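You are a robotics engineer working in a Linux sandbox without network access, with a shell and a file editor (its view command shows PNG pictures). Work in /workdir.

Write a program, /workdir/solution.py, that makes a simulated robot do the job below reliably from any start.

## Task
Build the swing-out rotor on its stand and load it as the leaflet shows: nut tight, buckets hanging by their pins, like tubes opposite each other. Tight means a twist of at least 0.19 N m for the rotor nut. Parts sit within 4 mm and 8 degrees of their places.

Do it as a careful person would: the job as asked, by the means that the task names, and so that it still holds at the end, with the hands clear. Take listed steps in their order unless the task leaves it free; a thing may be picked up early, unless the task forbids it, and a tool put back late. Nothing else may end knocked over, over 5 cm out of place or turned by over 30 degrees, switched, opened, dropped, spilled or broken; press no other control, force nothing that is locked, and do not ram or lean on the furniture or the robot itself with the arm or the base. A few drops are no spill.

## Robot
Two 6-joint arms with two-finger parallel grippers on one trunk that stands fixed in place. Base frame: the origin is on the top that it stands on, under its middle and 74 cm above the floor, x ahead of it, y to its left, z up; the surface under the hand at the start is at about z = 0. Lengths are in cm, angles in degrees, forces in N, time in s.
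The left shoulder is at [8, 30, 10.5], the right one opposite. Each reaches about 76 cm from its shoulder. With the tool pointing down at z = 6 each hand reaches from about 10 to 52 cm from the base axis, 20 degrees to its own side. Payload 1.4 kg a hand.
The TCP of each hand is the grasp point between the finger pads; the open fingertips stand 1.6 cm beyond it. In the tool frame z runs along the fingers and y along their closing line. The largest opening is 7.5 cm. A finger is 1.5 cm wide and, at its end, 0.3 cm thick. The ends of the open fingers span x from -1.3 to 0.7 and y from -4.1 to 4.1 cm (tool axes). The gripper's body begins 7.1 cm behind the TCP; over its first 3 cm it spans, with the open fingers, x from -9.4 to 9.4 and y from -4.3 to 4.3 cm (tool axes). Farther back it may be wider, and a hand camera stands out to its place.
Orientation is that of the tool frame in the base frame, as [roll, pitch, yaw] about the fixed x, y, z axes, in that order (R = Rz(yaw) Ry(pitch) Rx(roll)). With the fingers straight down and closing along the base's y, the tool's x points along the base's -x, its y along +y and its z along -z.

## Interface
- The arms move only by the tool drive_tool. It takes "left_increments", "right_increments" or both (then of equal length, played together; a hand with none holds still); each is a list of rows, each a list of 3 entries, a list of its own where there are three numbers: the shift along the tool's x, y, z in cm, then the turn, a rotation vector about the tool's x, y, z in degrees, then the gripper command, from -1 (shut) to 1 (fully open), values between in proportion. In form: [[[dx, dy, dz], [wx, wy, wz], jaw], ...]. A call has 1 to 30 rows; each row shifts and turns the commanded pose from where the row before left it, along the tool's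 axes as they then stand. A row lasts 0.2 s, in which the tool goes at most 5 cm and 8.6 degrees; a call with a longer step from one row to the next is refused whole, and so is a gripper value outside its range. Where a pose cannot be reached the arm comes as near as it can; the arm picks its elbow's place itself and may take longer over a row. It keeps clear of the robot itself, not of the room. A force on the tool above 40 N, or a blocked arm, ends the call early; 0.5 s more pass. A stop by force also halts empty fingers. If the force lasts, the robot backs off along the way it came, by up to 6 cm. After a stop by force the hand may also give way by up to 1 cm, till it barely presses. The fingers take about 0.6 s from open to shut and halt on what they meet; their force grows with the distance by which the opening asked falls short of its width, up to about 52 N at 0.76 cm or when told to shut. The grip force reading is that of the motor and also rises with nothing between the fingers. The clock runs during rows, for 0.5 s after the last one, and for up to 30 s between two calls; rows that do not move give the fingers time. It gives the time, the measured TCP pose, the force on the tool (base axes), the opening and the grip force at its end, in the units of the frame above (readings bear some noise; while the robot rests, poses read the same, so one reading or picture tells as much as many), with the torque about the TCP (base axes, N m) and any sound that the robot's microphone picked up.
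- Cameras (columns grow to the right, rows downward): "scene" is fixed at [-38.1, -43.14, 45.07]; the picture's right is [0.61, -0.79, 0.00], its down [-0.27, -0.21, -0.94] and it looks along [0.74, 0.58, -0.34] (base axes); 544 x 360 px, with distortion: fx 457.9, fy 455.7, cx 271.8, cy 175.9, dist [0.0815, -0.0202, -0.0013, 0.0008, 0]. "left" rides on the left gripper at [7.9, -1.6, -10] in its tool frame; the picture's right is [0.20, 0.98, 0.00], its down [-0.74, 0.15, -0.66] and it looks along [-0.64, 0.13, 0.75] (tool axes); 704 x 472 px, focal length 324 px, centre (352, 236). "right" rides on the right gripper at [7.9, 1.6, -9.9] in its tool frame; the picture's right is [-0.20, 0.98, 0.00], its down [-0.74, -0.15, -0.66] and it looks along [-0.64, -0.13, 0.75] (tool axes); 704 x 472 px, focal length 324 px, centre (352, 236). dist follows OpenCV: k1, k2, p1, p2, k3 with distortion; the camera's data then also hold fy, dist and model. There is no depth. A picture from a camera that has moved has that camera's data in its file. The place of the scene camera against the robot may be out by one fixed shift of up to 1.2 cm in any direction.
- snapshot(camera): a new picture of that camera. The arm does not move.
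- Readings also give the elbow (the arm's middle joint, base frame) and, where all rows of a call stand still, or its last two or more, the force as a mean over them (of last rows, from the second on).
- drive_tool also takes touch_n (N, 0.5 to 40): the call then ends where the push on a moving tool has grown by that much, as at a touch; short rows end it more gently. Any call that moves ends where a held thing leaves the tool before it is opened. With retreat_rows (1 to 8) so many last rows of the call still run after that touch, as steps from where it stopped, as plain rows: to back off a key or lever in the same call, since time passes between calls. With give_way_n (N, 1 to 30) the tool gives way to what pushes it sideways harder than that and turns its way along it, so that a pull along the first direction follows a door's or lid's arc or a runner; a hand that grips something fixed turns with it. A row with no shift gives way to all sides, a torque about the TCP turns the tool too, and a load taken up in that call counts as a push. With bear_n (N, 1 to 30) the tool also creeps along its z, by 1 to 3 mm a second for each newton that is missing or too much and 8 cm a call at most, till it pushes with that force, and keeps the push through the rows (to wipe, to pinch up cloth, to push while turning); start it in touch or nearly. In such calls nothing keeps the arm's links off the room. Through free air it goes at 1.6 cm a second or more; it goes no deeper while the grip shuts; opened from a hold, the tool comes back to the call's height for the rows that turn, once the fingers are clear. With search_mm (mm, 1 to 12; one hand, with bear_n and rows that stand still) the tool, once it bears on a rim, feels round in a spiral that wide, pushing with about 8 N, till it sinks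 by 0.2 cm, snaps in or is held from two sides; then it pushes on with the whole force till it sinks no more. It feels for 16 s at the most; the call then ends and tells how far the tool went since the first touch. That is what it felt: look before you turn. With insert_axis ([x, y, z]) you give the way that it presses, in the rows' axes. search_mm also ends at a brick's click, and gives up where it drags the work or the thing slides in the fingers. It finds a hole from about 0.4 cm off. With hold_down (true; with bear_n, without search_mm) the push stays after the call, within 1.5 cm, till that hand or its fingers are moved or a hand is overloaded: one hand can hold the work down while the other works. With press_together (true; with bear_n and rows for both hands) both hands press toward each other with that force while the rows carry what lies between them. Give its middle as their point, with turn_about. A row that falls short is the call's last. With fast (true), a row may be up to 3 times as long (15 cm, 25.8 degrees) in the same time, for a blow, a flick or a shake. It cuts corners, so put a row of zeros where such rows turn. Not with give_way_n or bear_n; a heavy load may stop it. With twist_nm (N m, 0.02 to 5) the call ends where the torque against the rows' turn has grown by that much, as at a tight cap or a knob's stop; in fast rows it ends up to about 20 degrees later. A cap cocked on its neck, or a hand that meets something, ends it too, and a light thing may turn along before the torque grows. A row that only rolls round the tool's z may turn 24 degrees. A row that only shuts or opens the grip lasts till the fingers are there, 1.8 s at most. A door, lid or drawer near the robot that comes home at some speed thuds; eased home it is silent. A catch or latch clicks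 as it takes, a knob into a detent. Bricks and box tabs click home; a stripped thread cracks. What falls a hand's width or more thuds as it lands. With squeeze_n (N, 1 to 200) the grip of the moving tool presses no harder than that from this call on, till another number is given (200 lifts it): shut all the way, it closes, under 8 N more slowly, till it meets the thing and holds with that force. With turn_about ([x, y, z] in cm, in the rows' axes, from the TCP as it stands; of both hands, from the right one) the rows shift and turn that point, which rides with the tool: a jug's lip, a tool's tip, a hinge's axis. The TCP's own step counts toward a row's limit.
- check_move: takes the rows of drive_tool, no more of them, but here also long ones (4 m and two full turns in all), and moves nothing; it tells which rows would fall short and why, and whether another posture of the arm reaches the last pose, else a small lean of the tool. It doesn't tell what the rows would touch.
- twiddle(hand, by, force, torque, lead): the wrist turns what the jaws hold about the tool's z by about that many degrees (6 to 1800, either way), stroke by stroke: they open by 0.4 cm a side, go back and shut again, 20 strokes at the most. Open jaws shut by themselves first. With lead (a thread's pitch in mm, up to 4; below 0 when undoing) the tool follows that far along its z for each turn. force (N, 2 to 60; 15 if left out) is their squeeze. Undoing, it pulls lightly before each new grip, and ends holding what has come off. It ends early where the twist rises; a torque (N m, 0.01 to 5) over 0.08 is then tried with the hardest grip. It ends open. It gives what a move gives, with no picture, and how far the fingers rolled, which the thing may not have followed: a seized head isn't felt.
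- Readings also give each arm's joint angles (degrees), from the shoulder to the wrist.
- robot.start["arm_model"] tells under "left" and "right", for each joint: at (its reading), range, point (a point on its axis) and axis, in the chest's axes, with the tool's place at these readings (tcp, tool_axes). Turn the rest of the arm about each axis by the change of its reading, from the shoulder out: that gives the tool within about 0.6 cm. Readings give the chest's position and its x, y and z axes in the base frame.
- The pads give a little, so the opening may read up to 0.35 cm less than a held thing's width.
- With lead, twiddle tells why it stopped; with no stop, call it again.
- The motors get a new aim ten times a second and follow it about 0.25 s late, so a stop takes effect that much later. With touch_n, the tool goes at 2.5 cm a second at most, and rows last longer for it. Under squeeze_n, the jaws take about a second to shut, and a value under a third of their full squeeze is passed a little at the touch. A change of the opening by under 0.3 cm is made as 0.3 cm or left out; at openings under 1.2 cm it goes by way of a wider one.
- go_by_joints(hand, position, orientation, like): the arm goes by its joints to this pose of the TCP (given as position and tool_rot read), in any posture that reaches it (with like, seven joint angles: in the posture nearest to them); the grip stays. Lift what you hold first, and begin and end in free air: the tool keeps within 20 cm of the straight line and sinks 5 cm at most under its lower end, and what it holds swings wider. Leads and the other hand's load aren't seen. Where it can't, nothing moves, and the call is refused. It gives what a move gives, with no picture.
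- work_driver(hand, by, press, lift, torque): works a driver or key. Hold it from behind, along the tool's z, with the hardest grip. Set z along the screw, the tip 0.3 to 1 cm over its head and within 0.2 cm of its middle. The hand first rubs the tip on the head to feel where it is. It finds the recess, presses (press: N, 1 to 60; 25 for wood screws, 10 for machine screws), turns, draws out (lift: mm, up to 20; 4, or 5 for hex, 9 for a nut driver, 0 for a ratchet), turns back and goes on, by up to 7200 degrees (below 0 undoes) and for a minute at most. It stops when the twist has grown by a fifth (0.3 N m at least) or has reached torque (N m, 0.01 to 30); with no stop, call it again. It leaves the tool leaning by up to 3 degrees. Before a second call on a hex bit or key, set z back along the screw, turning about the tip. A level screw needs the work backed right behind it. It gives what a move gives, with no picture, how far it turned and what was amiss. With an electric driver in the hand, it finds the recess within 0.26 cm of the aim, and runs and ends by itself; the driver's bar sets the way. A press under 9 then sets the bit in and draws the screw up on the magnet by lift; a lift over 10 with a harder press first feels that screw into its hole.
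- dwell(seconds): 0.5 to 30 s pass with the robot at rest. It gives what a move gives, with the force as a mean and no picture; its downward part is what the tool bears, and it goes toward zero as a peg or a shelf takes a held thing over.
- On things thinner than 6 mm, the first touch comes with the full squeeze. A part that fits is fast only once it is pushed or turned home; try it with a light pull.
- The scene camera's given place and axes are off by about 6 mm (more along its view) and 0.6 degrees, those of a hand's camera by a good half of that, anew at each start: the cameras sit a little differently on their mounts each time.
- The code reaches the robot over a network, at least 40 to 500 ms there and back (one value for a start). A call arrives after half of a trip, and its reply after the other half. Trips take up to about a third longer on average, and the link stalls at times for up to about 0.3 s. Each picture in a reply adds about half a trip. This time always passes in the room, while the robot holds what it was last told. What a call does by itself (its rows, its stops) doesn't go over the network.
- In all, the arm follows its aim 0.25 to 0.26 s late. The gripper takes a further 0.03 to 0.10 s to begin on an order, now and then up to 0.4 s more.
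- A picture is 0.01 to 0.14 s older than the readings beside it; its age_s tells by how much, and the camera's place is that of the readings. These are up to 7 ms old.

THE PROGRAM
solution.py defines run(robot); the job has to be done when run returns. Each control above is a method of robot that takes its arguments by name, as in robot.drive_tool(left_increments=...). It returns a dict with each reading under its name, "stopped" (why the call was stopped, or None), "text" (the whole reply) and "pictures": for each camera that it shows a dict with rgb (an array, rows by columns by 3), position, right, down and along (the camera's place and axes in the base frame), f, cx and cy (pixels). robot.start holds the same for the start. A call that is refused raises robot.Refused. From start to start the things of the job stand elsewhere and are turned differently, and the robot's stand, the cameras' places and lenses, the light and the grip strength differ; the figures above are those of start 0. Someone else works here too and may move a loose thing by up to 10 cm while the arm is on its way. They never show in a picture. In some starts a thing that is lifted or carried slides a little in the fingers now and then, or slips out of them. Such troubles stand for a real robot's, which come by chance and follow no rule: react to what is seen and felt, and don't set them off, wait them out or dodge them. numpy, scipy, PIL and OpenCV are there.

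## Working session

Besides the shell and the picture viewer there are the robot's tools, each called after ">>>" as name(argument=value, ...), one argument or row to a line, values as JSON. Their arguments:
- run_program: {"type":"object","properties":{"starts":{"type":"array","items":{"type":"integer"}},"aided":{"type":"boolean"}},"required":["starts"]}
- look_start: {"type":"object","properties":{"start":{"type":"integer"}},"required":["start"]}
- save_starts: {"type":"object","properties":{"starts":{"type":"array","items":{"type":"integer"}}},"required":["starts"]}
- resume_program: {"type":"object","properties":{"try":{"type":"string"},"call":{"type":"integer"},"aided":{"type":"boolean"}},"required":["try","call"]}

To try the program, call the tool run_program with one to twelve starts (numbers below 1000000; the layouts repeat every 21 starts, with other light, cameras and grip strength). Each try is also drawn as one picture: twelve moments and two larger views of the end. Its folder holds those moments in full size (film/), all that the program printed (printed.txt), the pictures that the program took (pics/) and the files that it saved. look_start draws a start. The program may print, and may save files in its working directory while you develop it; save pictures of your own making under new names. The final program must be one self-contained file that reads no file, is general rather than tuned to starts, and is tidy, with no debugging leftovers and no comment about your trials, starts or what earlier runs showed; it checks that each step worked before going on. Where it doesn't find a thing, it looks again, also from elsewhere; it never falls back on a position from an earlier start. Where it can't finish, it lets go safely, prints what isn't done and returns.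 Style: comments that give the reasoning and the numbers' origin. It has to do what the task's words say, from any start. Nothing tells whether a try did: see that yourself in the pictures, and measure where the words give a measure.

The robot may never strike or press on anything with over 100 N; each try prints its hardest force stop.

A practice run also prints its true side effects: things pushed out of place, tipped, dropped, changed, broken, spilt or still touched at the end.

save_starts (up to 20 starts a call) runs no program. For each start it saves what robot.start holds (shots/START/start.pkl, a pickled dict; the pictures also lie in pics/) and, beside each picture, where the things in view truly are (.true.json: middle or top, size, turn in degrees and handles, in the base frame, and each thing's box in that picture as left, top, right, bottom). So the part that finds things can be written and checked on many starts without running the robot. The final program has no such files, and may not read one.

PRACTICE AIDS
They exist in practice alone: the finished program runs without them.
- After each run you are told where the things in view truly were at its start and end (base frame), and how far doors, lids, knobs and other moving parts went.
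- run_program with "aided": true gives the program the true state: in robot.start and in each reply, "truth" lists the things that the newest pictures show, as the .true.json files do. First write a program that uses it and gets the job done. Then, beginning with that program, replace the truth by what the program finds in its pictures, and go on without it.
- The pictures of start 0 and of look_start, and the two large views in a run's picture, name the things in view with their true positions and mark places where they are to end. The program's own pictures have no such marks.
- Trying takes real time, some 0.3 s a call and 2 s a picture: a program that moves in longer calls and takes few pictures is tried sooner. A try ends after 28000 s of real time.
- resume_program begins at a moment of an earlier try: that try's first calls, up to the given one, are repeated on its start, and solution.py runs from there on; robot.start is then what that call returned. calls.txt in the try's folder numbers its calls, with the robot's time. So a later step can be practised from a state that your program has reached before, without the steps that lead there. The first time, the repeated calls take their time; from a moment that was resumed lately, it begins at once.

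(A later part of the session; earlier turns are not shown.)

View /workdir/pics/ends.png

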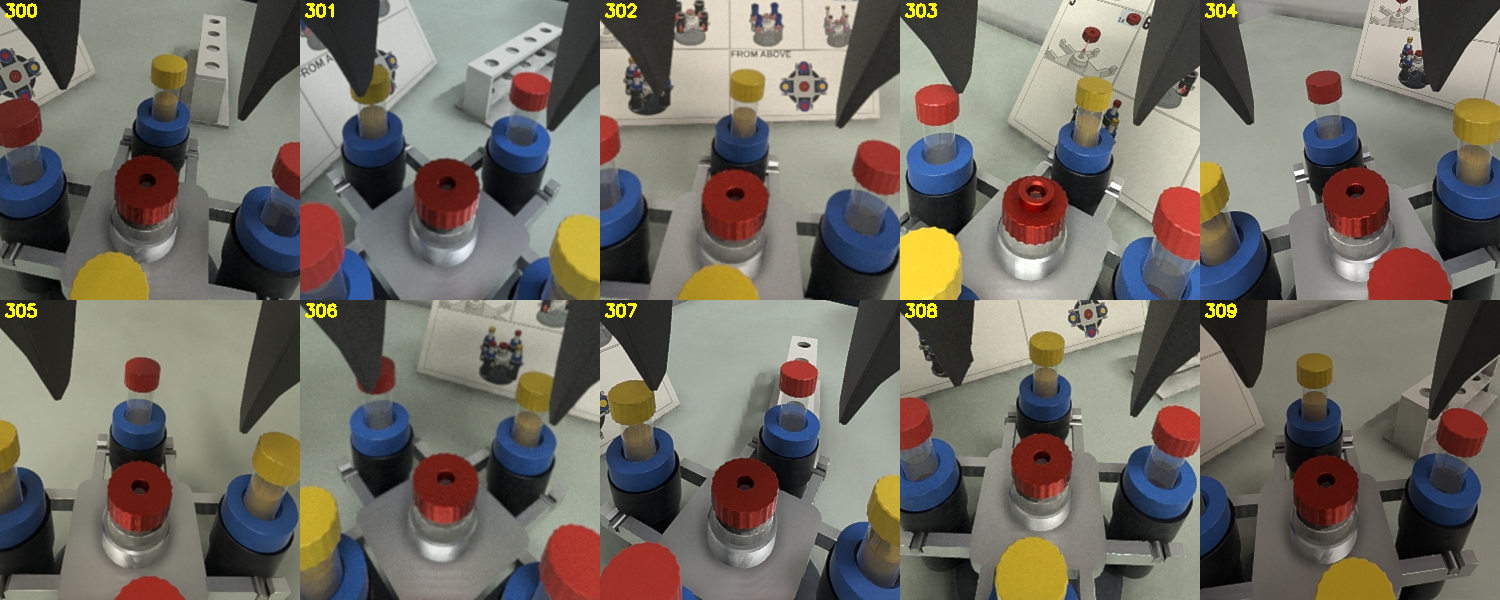

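```bash
cd /workdir && cat src/f_map.py
```

```text
# ---------------------------------------------------------------------------- the map

# A fit counts if half of its edges are found and its chi-square against the map is not too high.
LEAST_QUALITY, MOST_SURPRISE = 0.5, 22
PROPPED = 1.0  # the doubt in height of a part that has fallen on the stand's base, 1.6 thick


def spread(shift, turn):
    """A covariance from standard deviations of the shift and the turn (each one or three)."""
    return np.diag(np.r_[np.broadcast_to(shift, 3), np.broadcast_to(turn, 3)] ** 2.0)


class Hand:
    """Where a hand truly is, given what its motors read."""

    # Standard deviations of the errors: the six joints' zeros, the sag of three joints at 30 cm
    # of overhang, the arm's foot, the tool, and a rest that holds only near the last picture.
    ERRORS = np.r_[0.6, 0.6, 0.6, 2.4, 2.0, 2.4, [0.35] * 3, 2.0, 2.0, 1.0, 0.4, 0.9, 0.3,
                   [0.15] * 3, [0.5] * 3, [0.08] * 3, [0.2] * 3]

    def __init__(self, start, side):
        self.side, self.linkage = side, Linkage(start, side)
        self.read = self.anchor = self.home = self.pose_in(start)
        self.eye = Eye(start["pictures"][side], self.read)
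        self.errors = np.zeros(len(self.ERRORS))
        self.slot = self.rest = None  # where its errors are in the map's filter

    @property
    def foot(self):
        return self.linkage.base * (1, 1, 0)

    def pose_in(self, reply):
        axes = Rotation.from_euler("xyz", reply[self.side + "_tool_rot"], degrees=True)
        return pose(reply[self.side + "_position"], axes.as_matrix())

    def nearness(self, reads):
        """From 1 at the posture of the last picture to 0 far from it."""
        apart = (norm(reads[..., :3, 3] - self.anchor[:3, 3])
                 + 0.3 * norm(rotvec(reads @ inv(self.anchor))))
        return np.exp(-apart / 25)

    def effects(self, reads):
        """For each reading, the step about the TCP that each of the errors makes."""
        _, points, axes = self.linkage.solve(reads)
        tcp = reads[:, None, :3, 3]
        joints = np.concatenate([np.radians(np.cross(axes, tcp - points)), axes], 2)
        overhang = (np.cross(axes[:, 1:4], tcp - points[:, 1:4]) @ EZ)[..., None] / 30
        joints = np.concatenate([joints, joints[:, 1:4] * overhang], 1).transpose(0, 2, 1)
        return np.concatenate([joints, lever(tcp[:, 0] - self.linkage.base), in_axes(reads),
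                               self.nearness(reads)[:, None, None] * np.eye(6)], 2)

    def true(self, read=None):
        read = self.read if read is None else read
        return nudged(read, self.effects(read[None])[0] @ self.errors, read[:3, 3])

    def to_read(self, tools, rounds=3):
        """What the motors will read when the tool truly has these poses."""
        reads = tools
        for _ in range(rounds):
            steps = self.effects(reads) @ self.errors
            reads = pose(tools[:, :3, 3] - steps[:, :3], rot(-steps[:, 3:]) @ tools[:, :3, :3])
        return reads


class Thing:
    """A part in the map. Its pose is given in its parent: a hand, another thing, or the room."""

    def __init__(self, shape, local, slot):
        self.shape, self.local, self.slot, self.parent = shape, local, slot, None
        self.turn_known = shape.period == 0 or shape in (ROTOR, LEAFLET)
        self.merit = 0.0  # rises with each picture that shows it, falls with each that should
        self.strayed = False  # whether it has fallen, and so may be propped on something
        self.homes = []  # where it stood before it was taken, if it did stand
        self.seat = None  # where it was put
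        self.checked = False  # whether it was seen to sit there
        self.failed = []  # the hands and tool poses with which it gave trouble

    @property
    def frame(self):
        if isinstance(self.parent, Hand):
            return self.parent.true() @ self.local
        return self.parent.frame @ self.local if self.parent else self.local

    @property
    def place(self):
        return self.frame[:3, 3]

    @property
    def landmark(self):
        return carry(self.frame, self.shape.landmark)

    def distance(self, spots):
        """How far sideways these spots are from its lower part."""
        points = spots * (1, 1, 0) + (self.place[2] + 0.8) * EZ
        return self.shape.distance(carry(inv(self.frame), points))

    @property
    def bearers(self):
        """The things that it rests on, from the nearest down."""
        return [self.parent, *self.parent.bearers] if isinstance(self.parent, Thing) else []


def resting(shape, frame, shift, height=0.02):
    """The covariance of a part that stands or lies free, given its doubt sideways and in height."""
    lean = 5 * height
    if shape in TUBES and not lies(frame):  # it leans in its rack
        height, lean = height + 0.06, 1.5
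    to_own = lever(-1 * lies(frame) * shape.middle) @ in_axes(frame).T
    return to_own @ spread((shift, shift, height), (lean, lean, min(12 * shift, 20))) @ to_own.T


def play_of(shape):
    """How a part can shift and turn in its seat."""
    if shape is BUCKET:  # it swings about its pins, and slides a little along them
        return (lever(-PIN_HEIGHT * EZ) @ spread((0.04, 0.08, 0.03), (0.3, 2.0, 1.0))
                @ lever(-PIN_HEIGHT * EZ).T)
    return spread((0.06, 0.06, 0.03), {ROTOR: (0.15, 0.15, 2.0), NUT: 0.3}.get(shape, 0.8))


class Map:
    """One Kalman filter over the hands' errors and the things' poses (each in its own axes)."""

    def __init__(self, hands):
        self.hands, self.things = hands, []
        self.table = None  # from -1 to 1 for each spot, whether the bare table was seen there
        self.wall = None  # a pose on the table's far edge, with its y into the wall
        self.cover = np.zeros((0, 0))
        self.random = np.random.default_rng(0)
        for hand in hands:
            hand.slot, hand.errors = self.allot(np.diag(hand.ERRORS ** 2)), 0 * hand.ERRORS
            hand.rest = slice(hand.slot.stop - 6, hand.slot.stop)
        for hand in hands:  # at the start pose they turn the tool, but hardly shift the TCP
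            rows = np.zeros((6, len(self.cover)))
            rows[:, hand.slot] = hand.effects(hand.home[None])[0]
            self.update(rows, np.diag([1, 1, 1, 0, 0, 0]) / 0.35 ** 2, np.zeros(6))

    def allot(self, covariance):
        slot = slice(len(self.cover), len(self.cover) + len(covariance))
        self.cover = np.pad(self.cover, (0, len(covariance)))
        self.cover[slot, slot] = covariance
        return slot

    def add(self, shape, frame, covariance):
        self.things.append(Thing(shape, frame, self.allot(covariance)))
        return self.things[-1]

    def of(self, *shapes):
        return [thing for thing in self.things if thing.shape in shapes]

    def put(self, thing, parent, local, covariance):
        """Gives a thing a new pose, and forgets what was known of the old one."""
        thing.parent, thing.local = parent, local
        self.cover[thing.slot] = self.cover[:, thing.slot] = 0
        self.cover[thing.slot, thing.slot] = covariance

    def loosen(self, thing, covariance):
        self.cover[thing.slot, thing.slot] += covariance

    def rows(self, node, pivot):
        """The step about the pivot that each unknown makes a hand or a thing take."""
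        rows = np.zeros((6, len(self.cover)))
        while isinstance(node, Thing):
            frame = node.frame
            rows[:, node.slot] = lever(pivot - frame[:3, 3]) @ in_axes(frame)
            node = node.parent
        if node:
            effects = node.effects(node.read[None])[0]
            rows[:, node.slot] = lever(pivot - node.true()[:3, 3]) @ effects
        return rows

    def update(self, rows, info, pull):
        gain = self.cover @ rows.T @ inv(np.eye(6) + info @ rows @ self.cover @ rows.T)
        change = gain @ pull
        self.cover -= gain @ info @ rows @ self.cover
        self.cover = (self.cover + self.cover.T) / 2
        for hand in self.hands:
            hand.errors = hand.errors + change[hand.slot]
        for thing in self.things:
            step = change[thing.slot]
            thing.local = thing.local @ pose(step[:3], rot(step[3:]))

    def begin(self, picture):
        """Takes the hand to a picture's posture, where its passing error is partly a new one."""
        hand = picture.hand
        hand.read = picture.read
        kept = min(hand.nearness(hand.read), 0.97)
        hand.errors[-6:] *= kept
        self.cover[hand.rest] *= kept
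        self.cover[:, hand.rest] *= kept
        self.cover[hand.rest, hand.rest] += (1 - kept ** 2) * np.diag(hand.ERRORS[-6:] ** 2)
        hand.anchor = hand.read
        picture.camera = hand.true() @ hand.eye.mount
        picture.mask_hand()
        picture.expose()

    def in_front(self, picture, thing):
        """The shapes and poses of the things that may hide part of this one."""
        def cone(shape, frame):
            way = carry(frame, shape.middle) - picture.camera[:3, 3]
            size = math.hypot(shape.radius + 1, shape.height / 2)
            return unit(way), math.asin(min(size / norm(way), 1))

        way, width = cone(thing.shape, thing.frame)
        others = [(other.shape, other.frame) for other in self.things if other is not thing]
        if thing.shape in TUBES and not thing.parent and not lies(thing.frame):
            others.append((RACK, thing.frame))  # it hides the tip, even before it is in the map
        return [other for other in others for other_way, other_width in [cone(*other)]
                if math.acos(np.clip(way @ other_way, -1, 1)) < width + other_width]

    def try_fit(self, picture, things, doubt, restarts=0):
        """The best fit of things as one body, about the first one's landmark.

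        It is softened by its systematic errors; for several things, by their play as well.
        """
        shape, frame, pivot = things[0].shape, things[0].frame, things[0].landmark
        way = pivot - picture.camera[:3, 3]
        # Outlines look up to 0.15 pixels too wide or narrow, and sizes are known to 0.3 per cent.
        size = 1.3 if shape in TUBES else shape.radius + shape.height / 3
        scale = 0.003 + 0.15 * norm(way) / picture.focal / size
        bias = spread(0.006 + 0.0005 * norm(way), 25 * scale) * (30 if shape is LEAFLET else 1)
        bias[:3, :3] += np.outer(way, way) * scale ** 2
        bias += spread(0.05, 0.25) * (len(things) > 1)
        parts = [(thing.shape, thing.frame, self.in_front(picture, thing), thing.turn_known)
                 for thing in things]
        fit = start = None
        for attempt in range(restarts + 1):
            new = picture.fit(parts, pivot, doubt + bias, start)
            if new and (new.share > 0.25 or new.count > 50) and (not fit or new.merit > fit.merit):
                fit = new
            # Later restarts go on from the best fit, along the ways that it fixes least.
            if fit and attempt >= restarts / 2:
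                scatter = inv(inv(doubt + bias) + fit.info / 600)
                start = self.random.multivariate_normal(fit.step, (scatter + scatter.T) / 2)
            elif restarts:
                start = self.random.multivariate_normal(np.zeros(6), doubt)
        if fit is None:
            return None
        soften = inv(np.eye(6) + fit.info @ bias)
        return fit._replace(info=soften @ fit.info, pull=soften @ fit.pull)

    def measure(self, picture, things, slot=None, slacks=(), thorough=False):
        """Looks for things where the map has them: True, False, or None if they are out of view.

        The unknowns of the slot may have jumped since the last picture, by the first of the slacks
        or by more of them together. That is believed where it explains the picture clearly better.
        """
        def good(fit):
            return (fit and fit.quality > LEAST_QUALITY and fit.surprise < MOST_SURPRISE
                    and fit.tint >= 0.1 * vivid)

        # An empty bucket has much the edges of a sleeve, so a part with a strong colour must show
        # some of it. Of a tube that is only sure when its cap is all there is to see.
        vivid = things[0].shape in (COLLAR, NUT, BUCKET, SLEEVE) + TUBES * bool(things[0].seat)
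        hand, pivot = picture.hand, things[0].landmark
        rows = self.rows(things[0], pivot) - self.rows(hand, pivot)
        doubt = rows @ self.cover @ rows.T
        fit, jump = self.try_fit(picture, things, doubt), None
        for slack in itertools.accumulate(slacks):
            if thorough or (fit and not (good(fit) and fit.quality > 0.72)):
                more = rows[:, slot] @ slack @ rows[:, slot].T
                loose = self.try_fit(picture, things, doubt + more, 24 * thorough)
                if good(loose) and not (good(fit) and loose.merit < fit.merit + 0.08):
                    fit, jump = loose, slack
        if not good(fit):
            return False if fit and fit.share > 0.5 else None
        if jump is not None:
            self.cover[slot, slot] += jump
        if jump is not None or len(things) == 1:  # else they are measured one by one anyway
            self.update(rows, fit.info, fit.pull)
            picture.camera = hand.true() @ hand.eye.mount
        return True

    def turn(self, picture, thing):
        """Finds the turn of the stand's shaft or of a bucket's pins afresh, from near by."""
        near = norm(thing.place - picture.camera[:3, 3]) < (24 if thing.turn_known else 33)
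        covered = thing.seat or any(rotor.parent is thing for rotor in self.of(ROTOR))
        if thing.shape not in (STAND, BUCKET) or covered or not near or lies(thing.frame):
            return
        turn = picture.find_turn(thing.shape, thing.frame, self.in_front(picture, thing))
        if turn is None or (thing.turn_known and abs(wrap(turn, thing.shape.period)) < 4):
            return
        twist = upright((0, 0, 0), wrap(turn, thing.shape.period))
        change = np.eye(len(self.cover))
        change[thing.slot, thing.slot] = in_axes(twist).T
        self.cover = change @ self.cover @ change.T
        self.loosen(thing, spread(0, (0, 0, 3)))
        thing.local, thing.turn_known = thing.local @ twist, True
        for child in self.things:
            if child.parent is thing:
                child.local = inv(twist) @ child.local
        self.measure(picture, [thing])

    def in_view(self, picture, farthest):
        """The things ahead of the camera, those that look largest first."""
        found = []
        for thing in self.things:
            distance = norm(thing.landmark - picture.camera[:3, 3])
            rim = picture.focal * thing.shape.radius / distance
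            off_centre = abs(picture.project(thing.landmark) - picture.centre) - rim
            if thing.shape.colour and distance < farthest and all(off_centre < picture.size / 2):
                found.append((-rim * (thing.shape is not LEAFLET), len(found), thing))
        return [thing for *_, thing in sorted(found)]

    def candidates(self, picture, shape):
        """Poses at which a part's colour shows as it would if the part rested there."""
        eye, spots = picture.camera[:3, 3], TABLE_GRID + shape.level * EZ
        spots = spots[norm(TABLE_GRID - eye) < 30 + 9 * shape.radius + 3 * shape.height]
        spots = spots[(abs(picture.project(spots + shape.landmark - shape.middle) - picture.centre)
                       < picture.size / 2).all(1)]
        core = ring(2.9, 1.2, 6) if shape is ROTOR else shape.inside[::len(shape.inside) // 5]
        core = (core - shape.middle) * (len(shape.axes) == 1)
        tint = pick_pixels(picture.colour(shape), picture.project(spots[:, None] + core), beyond=0)
        spots = spots[(tint > 0.5).mean(1) > (0.8 if shape is ROTOR else 0.4)]
        if shape is ROTOR or len(shape.axes) > 1:  # costly to try in all turns: skip wide areas
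            around = picture.project(spots[:, None] + ring(max(9.2, shape.height / 2), 0, 12))
            spots = spots[(pick_pixels(picture.colour(shape), around) > 0.5).mean(1) < 0.4]
        spots = spots[~self.taken(shape, spots)]
        if not len(spots):
            return
        axes = shape.axes[:, None]
        ahead = heading(np.arange(0, 90, 6.0))[:, None] if shape is ROTOR else spots - eye
        side = unit(np.cross(axes, ahead))
        frames = pose(spots - shape.height / 2 * axes,
                      np.stack(np.broadcast_arrays(np.cross(side, axes), side, axes), -1))
        frames = frames.reshape(-1, 4, 4)
        middles = carry(frames, [shape.middle])[:, 0]
        matches = np.nan_to_num(picture.colour_match(shape, frames))
        for _ in range(shape.count + 5):
            best = matches.argmax()
            if matches[best] < 0.4:
                return
            close = norm(middles - middles[best]) < max(2, shape.radius)
            shift = pose(middles[close & (matches > matches[best] - 0.04)].mean(0) - middles[best])
            matches[close] = 0
            yield shift @ frames[best]
            if lies(frames[best]):  # the colour hardly tells head from foot
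                yield shift @ frames[best - len(frames) // 2]

    def discover(self, picture, shape, fallen=False, prop=None):
        """Adds the parts of one kind that stand in view, or lie there, and are not in the map.

        Given a prop, it seeks those that lean on it. Their pose is freer, so they must fit better.
        """
        def fit_at(frame, restarts):
            pivot = carry(frame, shape.landmark)
            rows, own = self.rows(picture.hand, pivot), lever(pivot - frame[:3, 3]) @ in_axes(frame)
            rough = resting(shape, frame, 0.6 + 0.3 * lies(frame), height + 0.1 * lies(frame))
            doubt = rows @ self.cover @ rows.T + own @ rough @ own.T
            fit = self.try_fit(picture, [Thing(shape, frame, None)], doubt, restarts)
            good = fit and fit.share > 0.5 and fit.surprise < MOST_SURPRISE
            return good and fit.quality > LEAST_QUALITY + 0.1 * lies(frame) and fit, pivot

        def free(frame, merit):
            along = carry(frame, np.outer(np.linspace(0.2, 1.8, 5), shape.middle))
            # A standing part looks much like one that lies behind it.
            hidden = [other.hides(carry(inv(at), along), carry(inv(at), picture.camera[:3, 3]), 0.3)
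                      for other, at in self.in_front(picture, Thing(shape, frame, None))]
            ghost = lies(frame) and np.any(hidden, 0).mean() > 0.5
            look = shape.fallen if lies(frame) else shape
            return not ghost and not self.taken(look, along, merit).any()

        hits, found, height = [], [], PROPPED if prop else 0.02
        for look in [shape, shape.fallen] if fallen and shape.fallen else [shape]:
            for frame in self.candidates(picture, look):
                middle = carry(frame, [shape.middle])
                if prop and prop.distance(middle)[0] > max(shape.radius, shape.height / 2):
                    continue
                fit, pivot = fit_at(frame, 8 if prop else 4 * lies(frame))
                fitted = nudged(frame, fit.step, pivot) if fit else frame
                match = picture.colour_match(look, fitted[None])[0]
                if fit and fit.quality + match > (1.68 if prop else 1.25):
                    hits.append((fit.merit, fit.quality * match, frame, fitted))
        for _, merit, frame, fitted in sorted(hits, key=lambda hit: -hit[0]):
            if not free(fitted, merit):
                continue
            fit, pivot = fit_at(frame, 8)  # anew, as each find tells a little about the camera too
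            if fit and free(nudged(frame, fit.step, pivot), merit):
                found.append(self.add(shape, frame, resting(shape, frame, 5, height)))
                found[-1].merit = merit
                self.update(self.rows(found[-1], pivot) - self.rows(picture.hand, pivot),
                            fit.info, fit.pull)
                picture.camera = picture.hand.true() @ picture.hand.eye.mount
        return found

    def taken(self, shape, spots, merit=1.0):
        """Whether these spots are under an arm's foot, a like part, or another that is surer."""
        taken = np.any([norm((spots - hand.foot)[:, :2]) < 6 for hand in self.hands], 0)
        for thing in self.things:
            sure = thing.merit >= merit or thing.shape.name in (shape.name, LEAFLET.name)
            if sure and thing.parent is None:
                rolled_up = len(shape.axes) > 1 and thing.shape.name != shape.name
                taken |= thing.distance(spots) < 0.4 * min(shape.radius, 6) + 0.7 * (not rolled_up)
        return taken

    def find_again(self, picture, stand):
        """Shifts the stand, with all on it, to where the picture shows it, if it does."""
        things = self.things
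        self.things = [thing for thing in things if stand not in (thing, *thing.bearers)]
        found, self.things = self.discover(picture, STAND), things
        if found and norm(found[0].place - stand.place) < 13:  # things are moved by 10 at most
            frame = upright(found[0].place, yaw_of(stand.frame))
            self.put(stand, None, frame, resting(STAND, frame, 0.4, 0.1))
            stand.merit = found[0].merit

    @staticmethod
    def from_above(pictures, shape):
        """For each spot of the table, from -1 to 1, how often it has the shape's colour."""
        votes, voters = np.zeros((2, len(TABLE_GRID)))
        for picture in pictures:
            tint = pick_pixels(picture.colour(shape), picture.project(TABLE_GRID),
                               cv2.INTER_NEAREST, beyond=math.nan)
            votes += np.nan_to_num(2 * tint - 1)
            voters += np.isfinite(tint)
            picture.shelve()
        return np.float32(votes / (voters + 0.2)).reshape(len(TABLE_X), -1)

    def find_leaflet(self, pictures):
        """Finds the leaflet: seen from above it is paper-coloured, and hides the table from all."""
        def mean(image, area):
            return cv2.filter2D(image, -1, np.float32(area / area.sum())).ravel()

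        paper = self.from_above(pictures, LEAFLET)
        hidden = np.clip(-2.5 * self.from_above(pictures, TABLE) - 1.3, -1, 1)
        around = np.moveaxis(np.mgrid[-27:27.1:0.5, -27:27.1:0.5], 0, -1)
        yaws, merits = np.arange(-150, -29, 2.0), []
        for yaw in yaws:
            x, y = np.moveaxis(around @ rot(yaw * EZ)[:2, :2], -1, 0)
            under = (abs(x) < 21) & (y > -9.65) & (y < 0)
            rim = (abs(x) < 24) & (y > -12) & (y < -5) & ~under
            # It stands beyond the work and faces the robot, unlike the edges of shadows and table.
            legible = ((abs(norm(TABLE_GRID) - 70) < 18)
                       & (unit(TABLE_GRID) @ heading(yaw + 90) > 0.68))
            merits.append(legible * (mean(hidden, under & (y < -7)) + mean(paper, under)
                                     - mean(hidden + paper, rim)))
        yaw, spot = np.unravel_index(np.argmax(merits), np.shape(merits))
        if np.max(merits) > 1:  # of 4 at best
            self.add(LEAFLET, upright(TABLE_GRID[spot], yaws[yaw]),
                     spread((1.5, 0.7, 0.1), (0.5, 0.2, 2)))

    def find_wall(self):
        """The table ends at a wall behind the leaflet, where the view from above changes colour."""
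        bins, best = np.arange(0, 36, 0.5), 0.0
        for leaflet, yaw in itertools.product(self.of(LEAFLET), range(-14, 15)):
            frame = upright(leaflet.place, yaw_of(leaflet.frame) + yaw)
            along, back, _ = carry(inv(frame), TABLE_GRID).T
            beside = abs(along) > LEAFLET.radius
            strips = np.histogram(back[beside], bins, weights=self.table.ravel()[beside])[0]
            steps = np.convolve(strips, np.repeat((-1, 1), 4), "valid")
            if steps.max() > best:
                best, self.wall = steps.max(), frame @ pose(bins[steps.argmax() + 4] * EY)
```

```bash
cd /workdir && cat src/h_plan.py; sed -n 60,250p src/i_look.py
```

```text
# ---------------------------------------------------------------------------- planning

# Balls that fill a finger, as (x, distance outward from the pad, z, radius), and the hand behind.
FINGER_BALLS = np.array([(x, out, z, radius) for xs, out, z, radius in (
    ((-0.5, 0.35), 0.1, 1.2, 0.3), ((-1.2, -0.4, 0.35), 0.15, 0.3, 0.42),
    ((-2.0, -0.9, 0.2), 0.25, -1.0, 0.6), ((-3.1, -1.6, 0.0), 0.5, -2.5, 0.85),
    ((-5.2, -2.8, -0.3), 0.85, -4.2, 1.2), ((-7.5, -4.2, -0.7), 1.3, -6.1, 1.55)) for x in xs])
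BODY_BALLS = np.array([(x, y, -9.0, 2.4) for x in (-7.2, -4.4, -1.6) for y in (-2.4, 2.4)]
                      + [(-4.4, 0, -13, 3.5), (-4.4, 0, -17, 3.8), (-8, 0, -17, 3.5),
                         (3, 0, -12, 2)])
PAD = np.array([-0.1, 0, 0.9])  # the point of the pads that is set on a part's axis
ARM_FOOT = Shape("foot", 2, 5.6, 14.5).drum(5.6, 0, 14.5)
# The room round a foot's plate into which the robot refuses to move, as check_move tells.
FOOT_PLATE = Shape("plate", 2, 12.0, 5.9).box((-3.8, -11.4, 0), (3.8, 11.4, 5.9))
MAST = Shape("mast", 1, 10.0, 70.0).drum(5.2, 0, 10).box((-10, -3, 0), (1.5, 3, 70))
MAST_PLACE = (-2, 0, 0)  # the robot's camera mast, between the arms
YAWS, PITCHES = np.arange(0, 360, 10.0), np.arange(-12, 73, 6.0)
# A lying part is taken with its head ahead of the hand or behind it. Where there is little room,
# also by its foot, or at an angle, in which the closing fingers either clamp or swivel it.
BEHIND, BY_FOOT, SWIVEL = np.array(np.meshgrid((0, 1), (0, 1), (0, 30, -30))).reshape(3, -1, 1)
LYING_PITCHES = np.arange(-42, 49, 6.0)
PARKED = (55, 21, 22, 0, 18)
SLACK = 1.5  # by this much the fingers open wider than a part


def mirrored(arm, posture):
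    """A posture of the left arm, as Planner.posture() gives it, for either arm."""
    return np.array(posture, float) * (1 if arm.side == "left" else (-1, 1, 1, -1, 1))


def opening_for(shape, frame):
    return GRIPS[shape].width + SLACK * (2 if lies(frame) else 1)


def grips_on(shape, frame):
    """Tool poses that hold a part by its head, for each of YAWS (from its own) and PITCHES.

    If it lies: for each way to take it, and each of LYING_PITCHES.
    """
    axis, floor = frame[:3, 2], GRIPS[shape].floor
    if lies(frame):
        axes = hand_axes(bearing_of(axis) + 180 * BEHIND + SWIVEL, LYING_PITCHES)
        floor = np.where(BY_FOOT, 1.8, floor - 0.7 * (SWIVEL != 0))  # so that both fingers meet it
    else:
        axes = hand_axes(yaw_of(frame) + YAWS[:, None], PITCHES)
    dip = (axis @ axes @ (PAD - FINGER_OUTLINE[1:4]).T).max(-1)
    return pose(frame[:3, 3] + np.multiply.outer(floor + dip, axis) - axes @ PAD, axes)


def over_turns(merits, period):
    """For each of YAWS, the best merit among the turns that leave a part looking the same."""
    return np.max([np.roll(merits, k, 0) for k in range(0, len(YAWS), int(period // 10) or 1)], 0)


def load_balls(thing):
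    """Balls that fill a held part, in the tool frame."""
    shape = thing.shape
    if shape is ROTOR:
        middles, radius = np.r_[ring(7, 0.6, 8), ring(4.2, 0.6, 8), ring(1.5, 0.6, 4)], 1.2
    else:
        radius = shape.radius + 0.5 * (shape is BUCKET)
        lowest = min(0.8 * radius, shape.height / 2)
        middles = np.outer(np.arange(lowest, shape.height, radius), EZ)
    return np.c_[carry(thing.local, middles), np.full(len(middles), radius)]


class Planner:
    """Judges poses by reach and by room, and finds ways between them."""

    def __init__(self):
        self.world = None
        self.random = np.random.default_rng(0)

    @staticmethod
    def balls(arm, tools, gap, load=None):
        """Middles and radii of the balls that fill the arm: hand and load first, then links."""
        fingers = [(FINGER_BALLS + (0, gap / 2, 0, 0)) * (1, side, 1, 1) for side in (1, -1)]
        camera = [*arm.eye.mount[:3, 3] - 0.5 * arm.eye.mount[:3, 2], 2.3]
        own = np.vstack([*fingers, BODY_BALLS, camera, *([load_balls(load)] if load else [])])
        joints = arm.linkage.solve(tools)[1]
        links = [joints[:, k] + share * (joints[:, k + 1] - joints[:, k])
                 for k in (1, 2) for share in (0.4, 0.6, 0.8, 1.0)]
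        return (np.concatenate([carry(tools, own[:, :3]), np.stack(links, 1)], 1),
                np.r_[own[:, 3], [4.2] * len(links)])

    def room(self, arm, tools, gap, load=None, skip=()):
        """For each tool pose, the least distance of arm and load from everything else."""
        middles, radii = self.balls(arm, tools, gap, load)
        hand = np.arange(len(radii)) < len(radii) - 8
        apart = np.minimum(middles[..., 2] - radii, 4.0)
        apart[:, :2 * len(FINGER_BALLS)] += 1.0  # the fingers are meant to come near the table
        if self.world.wall is not None:
            apart = np.minimum(apart, -carry(inv(self.world.wall), middles)[..., 1] - radii - 1)
        other = next(each for each in self.world.hands if each is not arm)
        # Each solid with the balls that must clear it, and a margin. The leaflet's place is known
        # less well, and the robot refuses to come within some centimetres of its other arm.
        solids = [(thing.shape, thing.frame, True, 0.6 * (thing.shape is LEAFLET))
                  for thing in self.world.things if thing not in skip and thing is not arm.load]
        solids += [(MAST, pose(MAST_PLACE), True, 0.0),
                   (ARM_FOOT, pose(other.foot), True, 3.5),
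                   (ARM_FOOT, pose(arm.foot), hand, 0.0),
                   *((FOOT_PLATE, pose(each.foot), hand, 0.0) for each in (arm, other))]
        for shape, frame, which, margin in solids:
            reach = math.hypot(shape.radius, shape.height / 2) + radii + margin + 2
            near = which & (norm(middles - carry(frame, shape.middle)) < reach)
            if near.any():
                distance = shape.distance(carry(inv(frame), middles[near]))
                distance -= np.broadcast_to(radii, near.shape)[near] + margin
                apart[near] = np.minimum(apart[near], distance)
        # One arm moves at a time, while the other is parked.
        other_middles, other_radii = self.balls(other, self.parking(other)[None], 0.0)
        big = other_radii > 1.1
        for middle, radius in zip(other_middles[0, big], other_radii[big]):
            if norm(tools[:, :3, 3] - middle).min() < 35:
                apart = np.minimum(apart, norm(middles - middle) - radii - radius - 4)
        # The hand's camera stands out toward the arm's own links.
        camera = 2 * len(FINGER_BALLS) + len(BODY_BALLS)
        own = norm(middles[:, ~hand] - middles[:, camera, None]).min(1) - 6.0
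        own = np.minimum(own, ARM_FOOT.distance(middles[:, camera] - arm.foot) - 3.3)
        return np.minimum(apart.min(1), own)

    @staticmethod
    def leeway(arm, tools):
        return arm.linkage.leeway(arm.to_read(tools, 1))

    def merit(self, arm, tools, lift, gap, skip):
        """How good each pose is to work at and to leave upward; -inf where it will not do."""
        shape, tools = tools.shape[:-2], tools.reshape(-1, 4, 4)
        leeway = np.minimum(self.leeway(arm, tools), self.leeway(arm, raised(tools, lift)))
        level = abs(tools[:, 2, 1]) < 0.15  # ways are planned for a level closing line
        room = np.where(level & (leeway > 1.5), 4.0, -1.0)
        for height in (0, 1.2, *np.arange(3, lift, 2.5), lift):
            fit = room > 0.3
            if fit.any():
                room[fit] = np.minimum(room[fit], self.room(arm, raised(tools[fit], height), gap,
                                                            skip=skip))
        outward = unit((tools[:, :3, 3] - arm.foot) * (1, 1, 0))
        cosines = (np.cross(tools[:, :3, 1], EZ) * outward).sum(1), -tools[:, 2, 2]
        askew, pitch = np.degrees(np.arccos(np.clip(cosines, -1, 1)))
        # A steep hand sees a seat best. One in line with a well bent arm moves most truly.
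        merit = (2 * np.minimum(room, 1.6) - (pitch / 28) ** 2 - (askew / 70) ** 2
                 - np.maximum(6 - leeway, 0) ** 2 / 2)
        return np.where(room > 0.3, merit, -np.inf).reshape(shape)

    @staticmethod
    def posture(arm, tool):
        """Bearing, distance, height, yaw from the bearing and pitch: the terms of a way."""
        way = tool[:2, 3] - arm.foot[:2]
        bearing, (yaw, pitch) = bearing_of(way), hand_angles(tool)
        return np.array([bearing, norm(way), tool[2, 3], wrap(yaw - bearing), pitch])

    @staticmethod
    def tools_at(arm, postures):
        bearing, out, height, yaw, pitch = np.array(postures, float).T
        places = arm.foot + out[:, None] * heading(bearing)
        return pose(places + np.outer(height, EZ), hand_axes(bearing + yaw, pitch))

    def parking(self, arm):
        return self.tools_at(arm, [mirrored(arm, PARKED)])[0]

    @staticmethod
    def leg(start, end):
        """Postures from one to another, a row of at most 2.5 cm and 6 degrees apart."""
        change = end - start
        length = norm(change[:3] * (math.radians(max(start[1], end[1])), 1, 1))
        turn = math.hypot(max(abs(change[0] + change[3]), abs(change[3])), change[4])
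        count = int(max(length / 2.5, turn / 6)) + 1
        return start + np.outer(np.arange(1, count + 1) / count, change)

    def route(self, arm, goal, gap):
        """Tool poses that lead to the goal: straight if possible, else higher and farther in."""
        ends = np.array([arm.true(), goal])
        start, end = (self.posture(arm, tool) for tool in ends)
        end_room = self.room(arm, ends, gap, arm.load) - 0.15
        least_leeway = min(1.5, self.leeway(arm, ends).min() - 0.5)

        def free(legs):
            tools = self.tools_at(arm, np.vstack(legs))
            away = norm(tools[:, None, :3, 3] - ends[:, :3, 3])
            needed = np.minimum((end_room + 0.25 * away).min(1), margin)
            good = self.leeway(arm, tools) > least_leeway
            if good.any():
                good[good] = self.room(arm, tools[good], gap, arm.load) > needed[good]
            return np.logical_and.reduceat(good, np.cumsum([0, *map(len, legs[:-1])]))

        def grown(paths, count):
            """These paths, and more that go on to a further stop in free air, mostly up and in."""
            stems = [paths[k] for k in self.random.integers(len(paths), size=count)]
            last = np.array([stem[-1] for stem in stems])
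            rise, back, unwind, tip = self.random.random((4, count)) ** np.c_[[0.8, 2.5, 2, 2]]
            _, out, height, yaw, pitch = last.T
            tried = last + np.c_[0 * out, back * (20 - out), rise * np.maximum(4, 30 - height),
                                 -unwind * yaw, tip * (38 - pitch)]
            if len(paths) > 1 or count > 12:  # the easy ways have failed, so feel round nearer by
                tried += (last - tried) * self.random.random((count, 1)) ** 2
                scatter = np.outer(1 + 4 * self.random.random(count) ** 3, (5, 3, 0.5, 5, 5))
                tried += self.random.normal(0, scatter)
            fine = free([self.leg(*pair) for pair in zip(last, tried)])
            return paths + [[*stem, stop] for stem, stop, good in zip(stems, tried, fine) if good]

        def along(path):
            return np.vstack([self.leg(*pair) for pair in zip(path, path[1:])])

        outs, backs = [[start]], [[end]]
        for count, margin in zip((12, 40, 80, 160, 160, 160, None), (1.4, 1.4, 1.4, 1.4, 1, 1, 1)):
            pairs = list(itertools.product(outs, backs))
            pairs = [pairs[k] for k in self.random.permutation(len(pairs))[:170]]
            fine = free([self.leg(out[-1], back[-1]) for out, back in pairs])
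            ways = [along(out + back[::-1]) for out, back in itertools.compress(pairs, fine)]
            if ways:
                return [*self.tools_at(arm, min(ways, key=len))[:-1], goal]
            if count:
                outs, backs = grown(outs, count), grown(backs, count)
        raise NoWay(f"no free way for the {arm.side} arm")
                goal = self.planner.tools_at(arm, [mirrored(arm, (bearing, *FAR_RING))])
                if self.planner.room(arm, goal, 0.0)[0] > 3:
                    self.move(arm, goal[0])
                    pictures.append(self.snapshot(arm))
                    pictures[-1].shelve()
        self.map_from(pictures)

    def go_through(self, pictures, shapes):
        """Measures the known things in these pictures, and adds new ones of these kinds."""
        world = self.world
        for thing in world.things:
            thing.merit = 0.0
        for picture in pictures:
            world.begin(picture)
            for thing in world.in_view(picture, 75):
                seen = world.measure(picture, [thing], picture.hand.rest, [BACKLASH])
                thing.merit += 0 if seen is None else 1 if seen else -0.7
                if seen and not shapes:
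                    world.turn(picture, thing)
            for shape in shapes:
                world.discover(picture, shape)
            picture.shelve()
        for shape in PARTS:
            for rank, thing in enumerate(sorted(world.of(shape), key=lambda thing: -thing.merit)):
                if thing.merit <= 0 or rank >= shape.count + bool(shapes):
                    world.things.remove(thing)

    def learn_errors(self, pictures):
        """Begins a map with the parts that can't be mistaken. Tells how well the pictures agree."""
        self.world = self.planner.world = Map(self.arms)
        self.go_through(pictures, (SLEEVE, BUCKET, STAND))
        return sum(thing.merit - 1 for thing in self.world.things)

    def map_from(self, pictures):
        """Makes the map afresh from these pictures."""
        postures = [arm.read for arm in self.arms]
        for arm in self.arms:
            own = [picture for picture in pictures if picture.hand is arm]
            for picture in own:
                picture.mask_hand()
            tints = sorted((picture.greenest() for picture in own), key=sum)
            arm.eye.table_tint = np.median(tints[:len(tints) * 2 // 3], 0)
        # A wrong fit among the first would mislead all later ones, so several orders are tried.
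        orders = [pictures, pictures[::-1], pictures[1::2] + pictures[::2]]
        self.learn_errors(max(orders, key=self.learn_errors))
        world = self.world
        world.things.clear()
        world.find_leaflet(pictures)
        self.go_through(pictures, PARTS)
        self.go_through(pictures, ())
        self.place_rack()
        world.table = world.from_above(pictures, TABLE)
        world.find_wall()
        for arm, read in zip(self.arms, postures):
            arm.read = read

    def place_rack(self):
        """The rack is not looked for: its tubes stand in a row along its middle."""
        tubes = [tube for tube in self.world.of(*TUBES) if not tube.parent and not lies(tube.frame)]
        if len(tubes) == 4:
            places = np.array([tube.place * (1, 1, 0) for tube in tubes])
            row = np.linalg.svd(places - places.mean(0))[2][0]
            frame = upright(places.mean(0), bearing_of(row))
            rack = self.world.of(RACK) or [self.world.add(RACK, frame, spread(0, 0))]
            rack[0].local = frame

    def lose(self, thing):
        self.last_seen[thing.shape] = thing.place
        self.world.things = [other for other in self.world.things if other is not thing]

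    def missing(self):
        return [shape for shape in PARTS
                if sum(thing.merit >= 0 for thing in self.world.of(shape)) < shape.count]

    def seek(self, picture, shape):
        """Looks all over a picture for missing parts of one kind."""
        world, stands = self.world, self.world.of(STAND)
        if shape is STAND and stands:
            world.find_again(picture, stands[0])
            return
        found = world.discover(picture, shape, True)
        if shape in self.dropped:
            for thing in found or world.discover(picture, shape, True, stands[0]):
                thing.strayed = True

    def look(self, arm, *wanted):
        """Takes a picture and measures all in it. Tells for each wanted thing if it was seen."""
        world, picture = self.world, self.snapshot(arm)
        world.begin(picture)
        things = [thing for thing in world.in_view(picture, 45) if thing.shape is not LEAFLET]
        # All that stands is first laid on the picture together, and then the stand with its load:
        # many edges at once don't catch on their neighbours, as those of one part may.
        at_rest = [thing for thing in things if not isinstance(thing.parent, Hand)]
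        if len(at_rest) > 1:
            world.measure(picture, at_rest, arm.rest, [BACKLASH])
        seated = [thing for thing in things if thing.checked]
        seen = {}
        if seated:
            stand = seated[0].bearers[-1]
            seen[stand] = world.measure(picture, [stand, *seated], stand.slot, slacks_of(stand))
        for thing in things:
            sought = thing in wanted and not thing.checked
            if thing in seen:
                world.measure(picture, [thing])
            else:
                seen[thing] = world.measure(picture, [thing], thing.slot, slacks_of(thing), sought)
            if seen[thing]:
                thing.merit = 1.0
                world.turn(picture, thing)
            elif seen[thing] is False and thing.shape is STAND:  # it is kept for what it bears
                thing.merit, self.last_seen[STAND] = -1.0, thing.place
            elif seen[thing] is False and not thing.parent:
                # It may only be hidden by an arm, unless the bare table shows in its place.
                bare = picture.share_of(TABLE, thing.frame[None], thing.shape.inside)[0] > 0.4
                thing.merit = min(thing.merit, 1) - 0.6 * bare - 1.1 * sought
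                if thing.merit < 0:
                    self.lose(thing)
        for shape in self.missing():
            self.seek(picture, shape)
        self.place_rack()
        return [seen.get(thing) for thing in wanted]

    def move(self, arm, goal, opening=None):
        """Takes an arm to a pose by a free way, once the other one is out of the way."""
        for other in self.arms:
            if other is not arm:
                self.park(other)
        self.travel(arm, goal, opening)

    def travel(self, arm, goal, opening=None):
        gap = arm.gap if opening is None else max(arm.gap, opening)
        arm.follow(self.planner.route(arm, goal, gap), opening)

    def park(self, arm):
        if not arm.parked:
            self.travel(arm, self.planner.parking(arm))
            arm.parked = True

    def viewpoints(self):
        """Arms and tool poses to look from, over all that stands."""
        found = []
        for arm in self.arms:
            tools = self.planner.tools_at(arm, [
                mirrored(arm, (bearing, out, height, yaw, pitch))
                for bearing in range(-105, 121, 15) for yaw in (-75, -35, 0, 35, 75)
                for out, height, pitch in ((16, 16.5, 5), (26, 17, 6), (27, 22, 18), (37, 19, 22),
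                                           (47, 19, 36))])
            tools = tools[self.planner.leeway(arm, tools) > 2]
            found += [(arm, tool) for tool in tools[self.planner.room(arm, tools, 0.0) > 1.5]]
        return found

    def search(self, shapes):
        """Looks for missing parts, each time from where most of the likely places are in view.

        Tells if all parts of these kinds are then in the map.
        """
        if not set(shapes) & set(self.missing()):
            return True
        spots = TABLE_GRID[(TABLE_GRID % 2 == 0).all(1) & (self.world.table.ravel() > -0.9)]
        chance = 0.02 + sum(np.exp(-(norm(spots - self.last_seen[shape] * (1, 1, 0)) / 14) ** 2)
                            for shape in shapes if shape in self.last_seen)
        chance = chance * np.where(norm(spots - (25, 15, 0)) < 52, 1, 0.1)
        views, clear = self.viewpoints(), []
        # The camera sees 47 by 36 degrees to each side, less what its own hand hides.
        for arm, tool in views:
            camera = tool @ arm.eye.mount
            x, y, z = carry(inv(camera), spots).T
            clear.append((abs(x) < 0.95 * z) & (y > -0.62 * z) & (y < 0.6 * z)
                         & ((y < -0.1 * z) | (abs(x) > 0.4 * z)) & (z < 42))
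            for thing, height in itertools.product(self.world.of(ROTOR, RACK), (3, 7, 10)):
                if height <= thing.place[2] + thing.shape.height:  # they hide what is behind them
                    passing = spots + (camera[:3, 3] - spots) * height / camera[2, 3]
                    clear[-1] &= norm((passing - thing.place)[:, :2]) > 8
        clear = np.array(clear, np.float32)
        for _ in range(18):
            best = (clear @ chance).argmax()
            chance, clear[best] = chance * (1 - 0.75 * clear[best]), 0
            try:
                self.move(*views[best], 0.0)
            except NoWay:
                continue
            self.look(views[best][0])
            if not set(shapes) & set(self.missing()):
                return True
        return False
```

```bash
cd /workdir && sed -n 110,204p src/c_picture.py
```

```text
        return self.colours[shape]

    def share_of(self, shape, frames, probes):
        """For each pose: the share of these points that has the shape's colour, if half show."""
        values = pick_pixels(self.colour(shape), self.project(carry(frames, probes)),
                             cv2.INTER_NEAREST, beyond=math.nan)
        shown = np.isfinite(values).sum(-1)
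        return np.where(shown > 0.45 * len(probes), np.nansum(values, -1) / (shown + 1e-9), np.nan)

    def colour_match(self, shape, frames):
        """For each pose: how much more of its colour is inside the outline than around it."""
        return (self.share_of(shape, frames, shape.inside)
                - self.share_of(shape, frames, shape.outside))

    def outline(self, shape, frame, others=(), keyed=True):
        """The edge samples in view, some 3 pixels apart, and how many an unhidden part has."""
        eye = self.camera[:3, 3]
        own_eye = carry(inv(frame), eye)
        stride = 3 * norm(own_eye - shape.landmark) / self.focal / shape.spacing
        edges = shape.edges(own_eye)
        edges = edges[np.unique(np.arange(0, len(edges), max(stride, 1)).astype(int))]
        edges = edges[~shape.hides(edges[:, :3], own_eye, -0.025) & (edges[:, 6] <= keyed)]
        points = carry(frame, edges[:, :3])
        seen = self.shows(self.project(points))
        for other, other_frame in others:
            back = inv(other_frame)
            seen[seen] = ~other.hides(carry(back, points[seen]), carry(back, eye), 0.06)
        return edges[seen], len(edges)

    def sides(self, shape, edges, frame, pixels):
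        """For each edge sample, whether the part shows this far along and against its normal."""
        eye = carry(inv(frame), self.camera[:3, 3])
        way = edges[:, :3] - eye
        aside = pixels * norm(way)[:, None] / self.focal * unit(np.cross(way, edges[:, 3:6]))
        return shape.hides(eye + 3 * np.r_[way + aside, way - aside], eye, 0).reshape(2, -1).T

    def linearise(self, edges, frame, pivot):
        """Pixels and normals of edge samples, and how a step of the part moves them across."""
        points = carry(frame, edges[:, :3])
        pixels = self.project(points)
        along = unit(self.project(points + 0.01 * edges[:, 3:6] @ frame[:3, :3].T) - pixels)
        normals = along[:, ::-1] * (-1, 1)
        depth = np.maximum((points - self.camera[:3, 3]) @ self.camera[:3, 2], 1)
        push = np.c_[self.focal * normals, -(normals * (pixels - self.centre)).sum(1)]
        push = push @ self.camera[:3, :3].T / depth[:, None]
        return pixels, normals, np.c_[push, np.radians(np.cross(points - pivot, push))]

    def find_edges(self, pixels, normals, reach):
        """Offset along the normal and strength of the edge that best matches each sample."""
        offsets = np.arange(-reach - 1, reach + 1.01, 0.5)
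        line = pixels[:, None] + offsets[:, None] * normals[:, None]
        aside = 1.2 * normals[:, None, ::-1] * (-1, 1)
        profile = pick_pixels(self.image, np.array([line - aside, line, line + aside]),
                              cv2.INTER_CUBIC).mean(0)
        slope = np.sqrt(((profile[:, 2:] - profile[:, :-2]) ** 2).mean(2))
        before, here, after, offsets = slope[:, :-2], slope[:, 1:-1], slope[:, 2:], offsets[2:-2]
        here_is_peak = (here >= before) & (here > after) & (here > self.grain)
        merit = here_is_peak * np.sqrt(here) * np.exp(-0.5 * (offsets / (0.6 * reach)) ** 2)
        exact = offsets + 0.25 * (before - after) / np.minimum(before - 2 * here + after, -1e-6)
        best = np.arange(len(pixels)), merit.argmax(1)
        return exact[best] * here_is_peak[best], here[best] * here_is_peak[best]

    def best_shift(self, pixels, normals, reach):
        """The shift in the picture that lays the samples on the most edges."""
        steps = np.arange(-reach, reach + 1, 2.0)
        shifts = np.stack(np.meshgrid(steps, steps), -1).reshape(-1, 2)
        few = slice(None, None, len(pixels) // 150 + 1)
        slopes = pick_pixels(self.slope, pixels[few] + shifts[:, None])
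        across = abs((slopes * normals[few]).sum(-1))
        lengthwise = abs((slopes * normals[few, ::-1] * (-1, 1)).sum(-1))
        merit = np.clip(across - lengthwise, 0, 3 * self.grain).mean(1)
        return shifts[(merit * np.exp(-0.15 * (norm(shifts) / reach) ** 2)).argmax()]

    def outlines(self, parts, motion, rough):
        """The edge samples of several parts that are moved as one, where they are before it.

        Also tells their sides(), and the share of all samples that is in view.
        """
        found, shown, whole = [], 0, 0
        for shape, frame, others, keyed in parts:
            others = [(other, motion @ other_frame) for other, other_frame in others]
            edges, count = self.outline(shape, motion @ frame, others, keyed)
            shown += len(edges)
            whole += count * (0.65 if shape in TUBES else 1)  # a tube is mostly seen in a hole
            close, sides = (self.sides(shape, edges, motion @ frame, each) for each in (0.25, 2.5))
            edges = np.c_[carry(frame, edges[:, :3]), edges[:, 3:6] @ frame[:3, :3].T, sides]
            # Inner edges are faint and would catch on the outline: those that run close beside it
            # always, and the others while the pose is rough.
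            outer = ~close.all(1)
            few = rough and outer.sum() > len(outer) / 4 and shape not in (ROTOR, *TUBES)
            found.append(edges[outer if few else outer | sides.all(1)])
        edges = np.vstack(found)
        return edges, edges[:, 6:], shown / max(whole, 1)

    def colour_across(self, shape, pixels, normals, sides):
```

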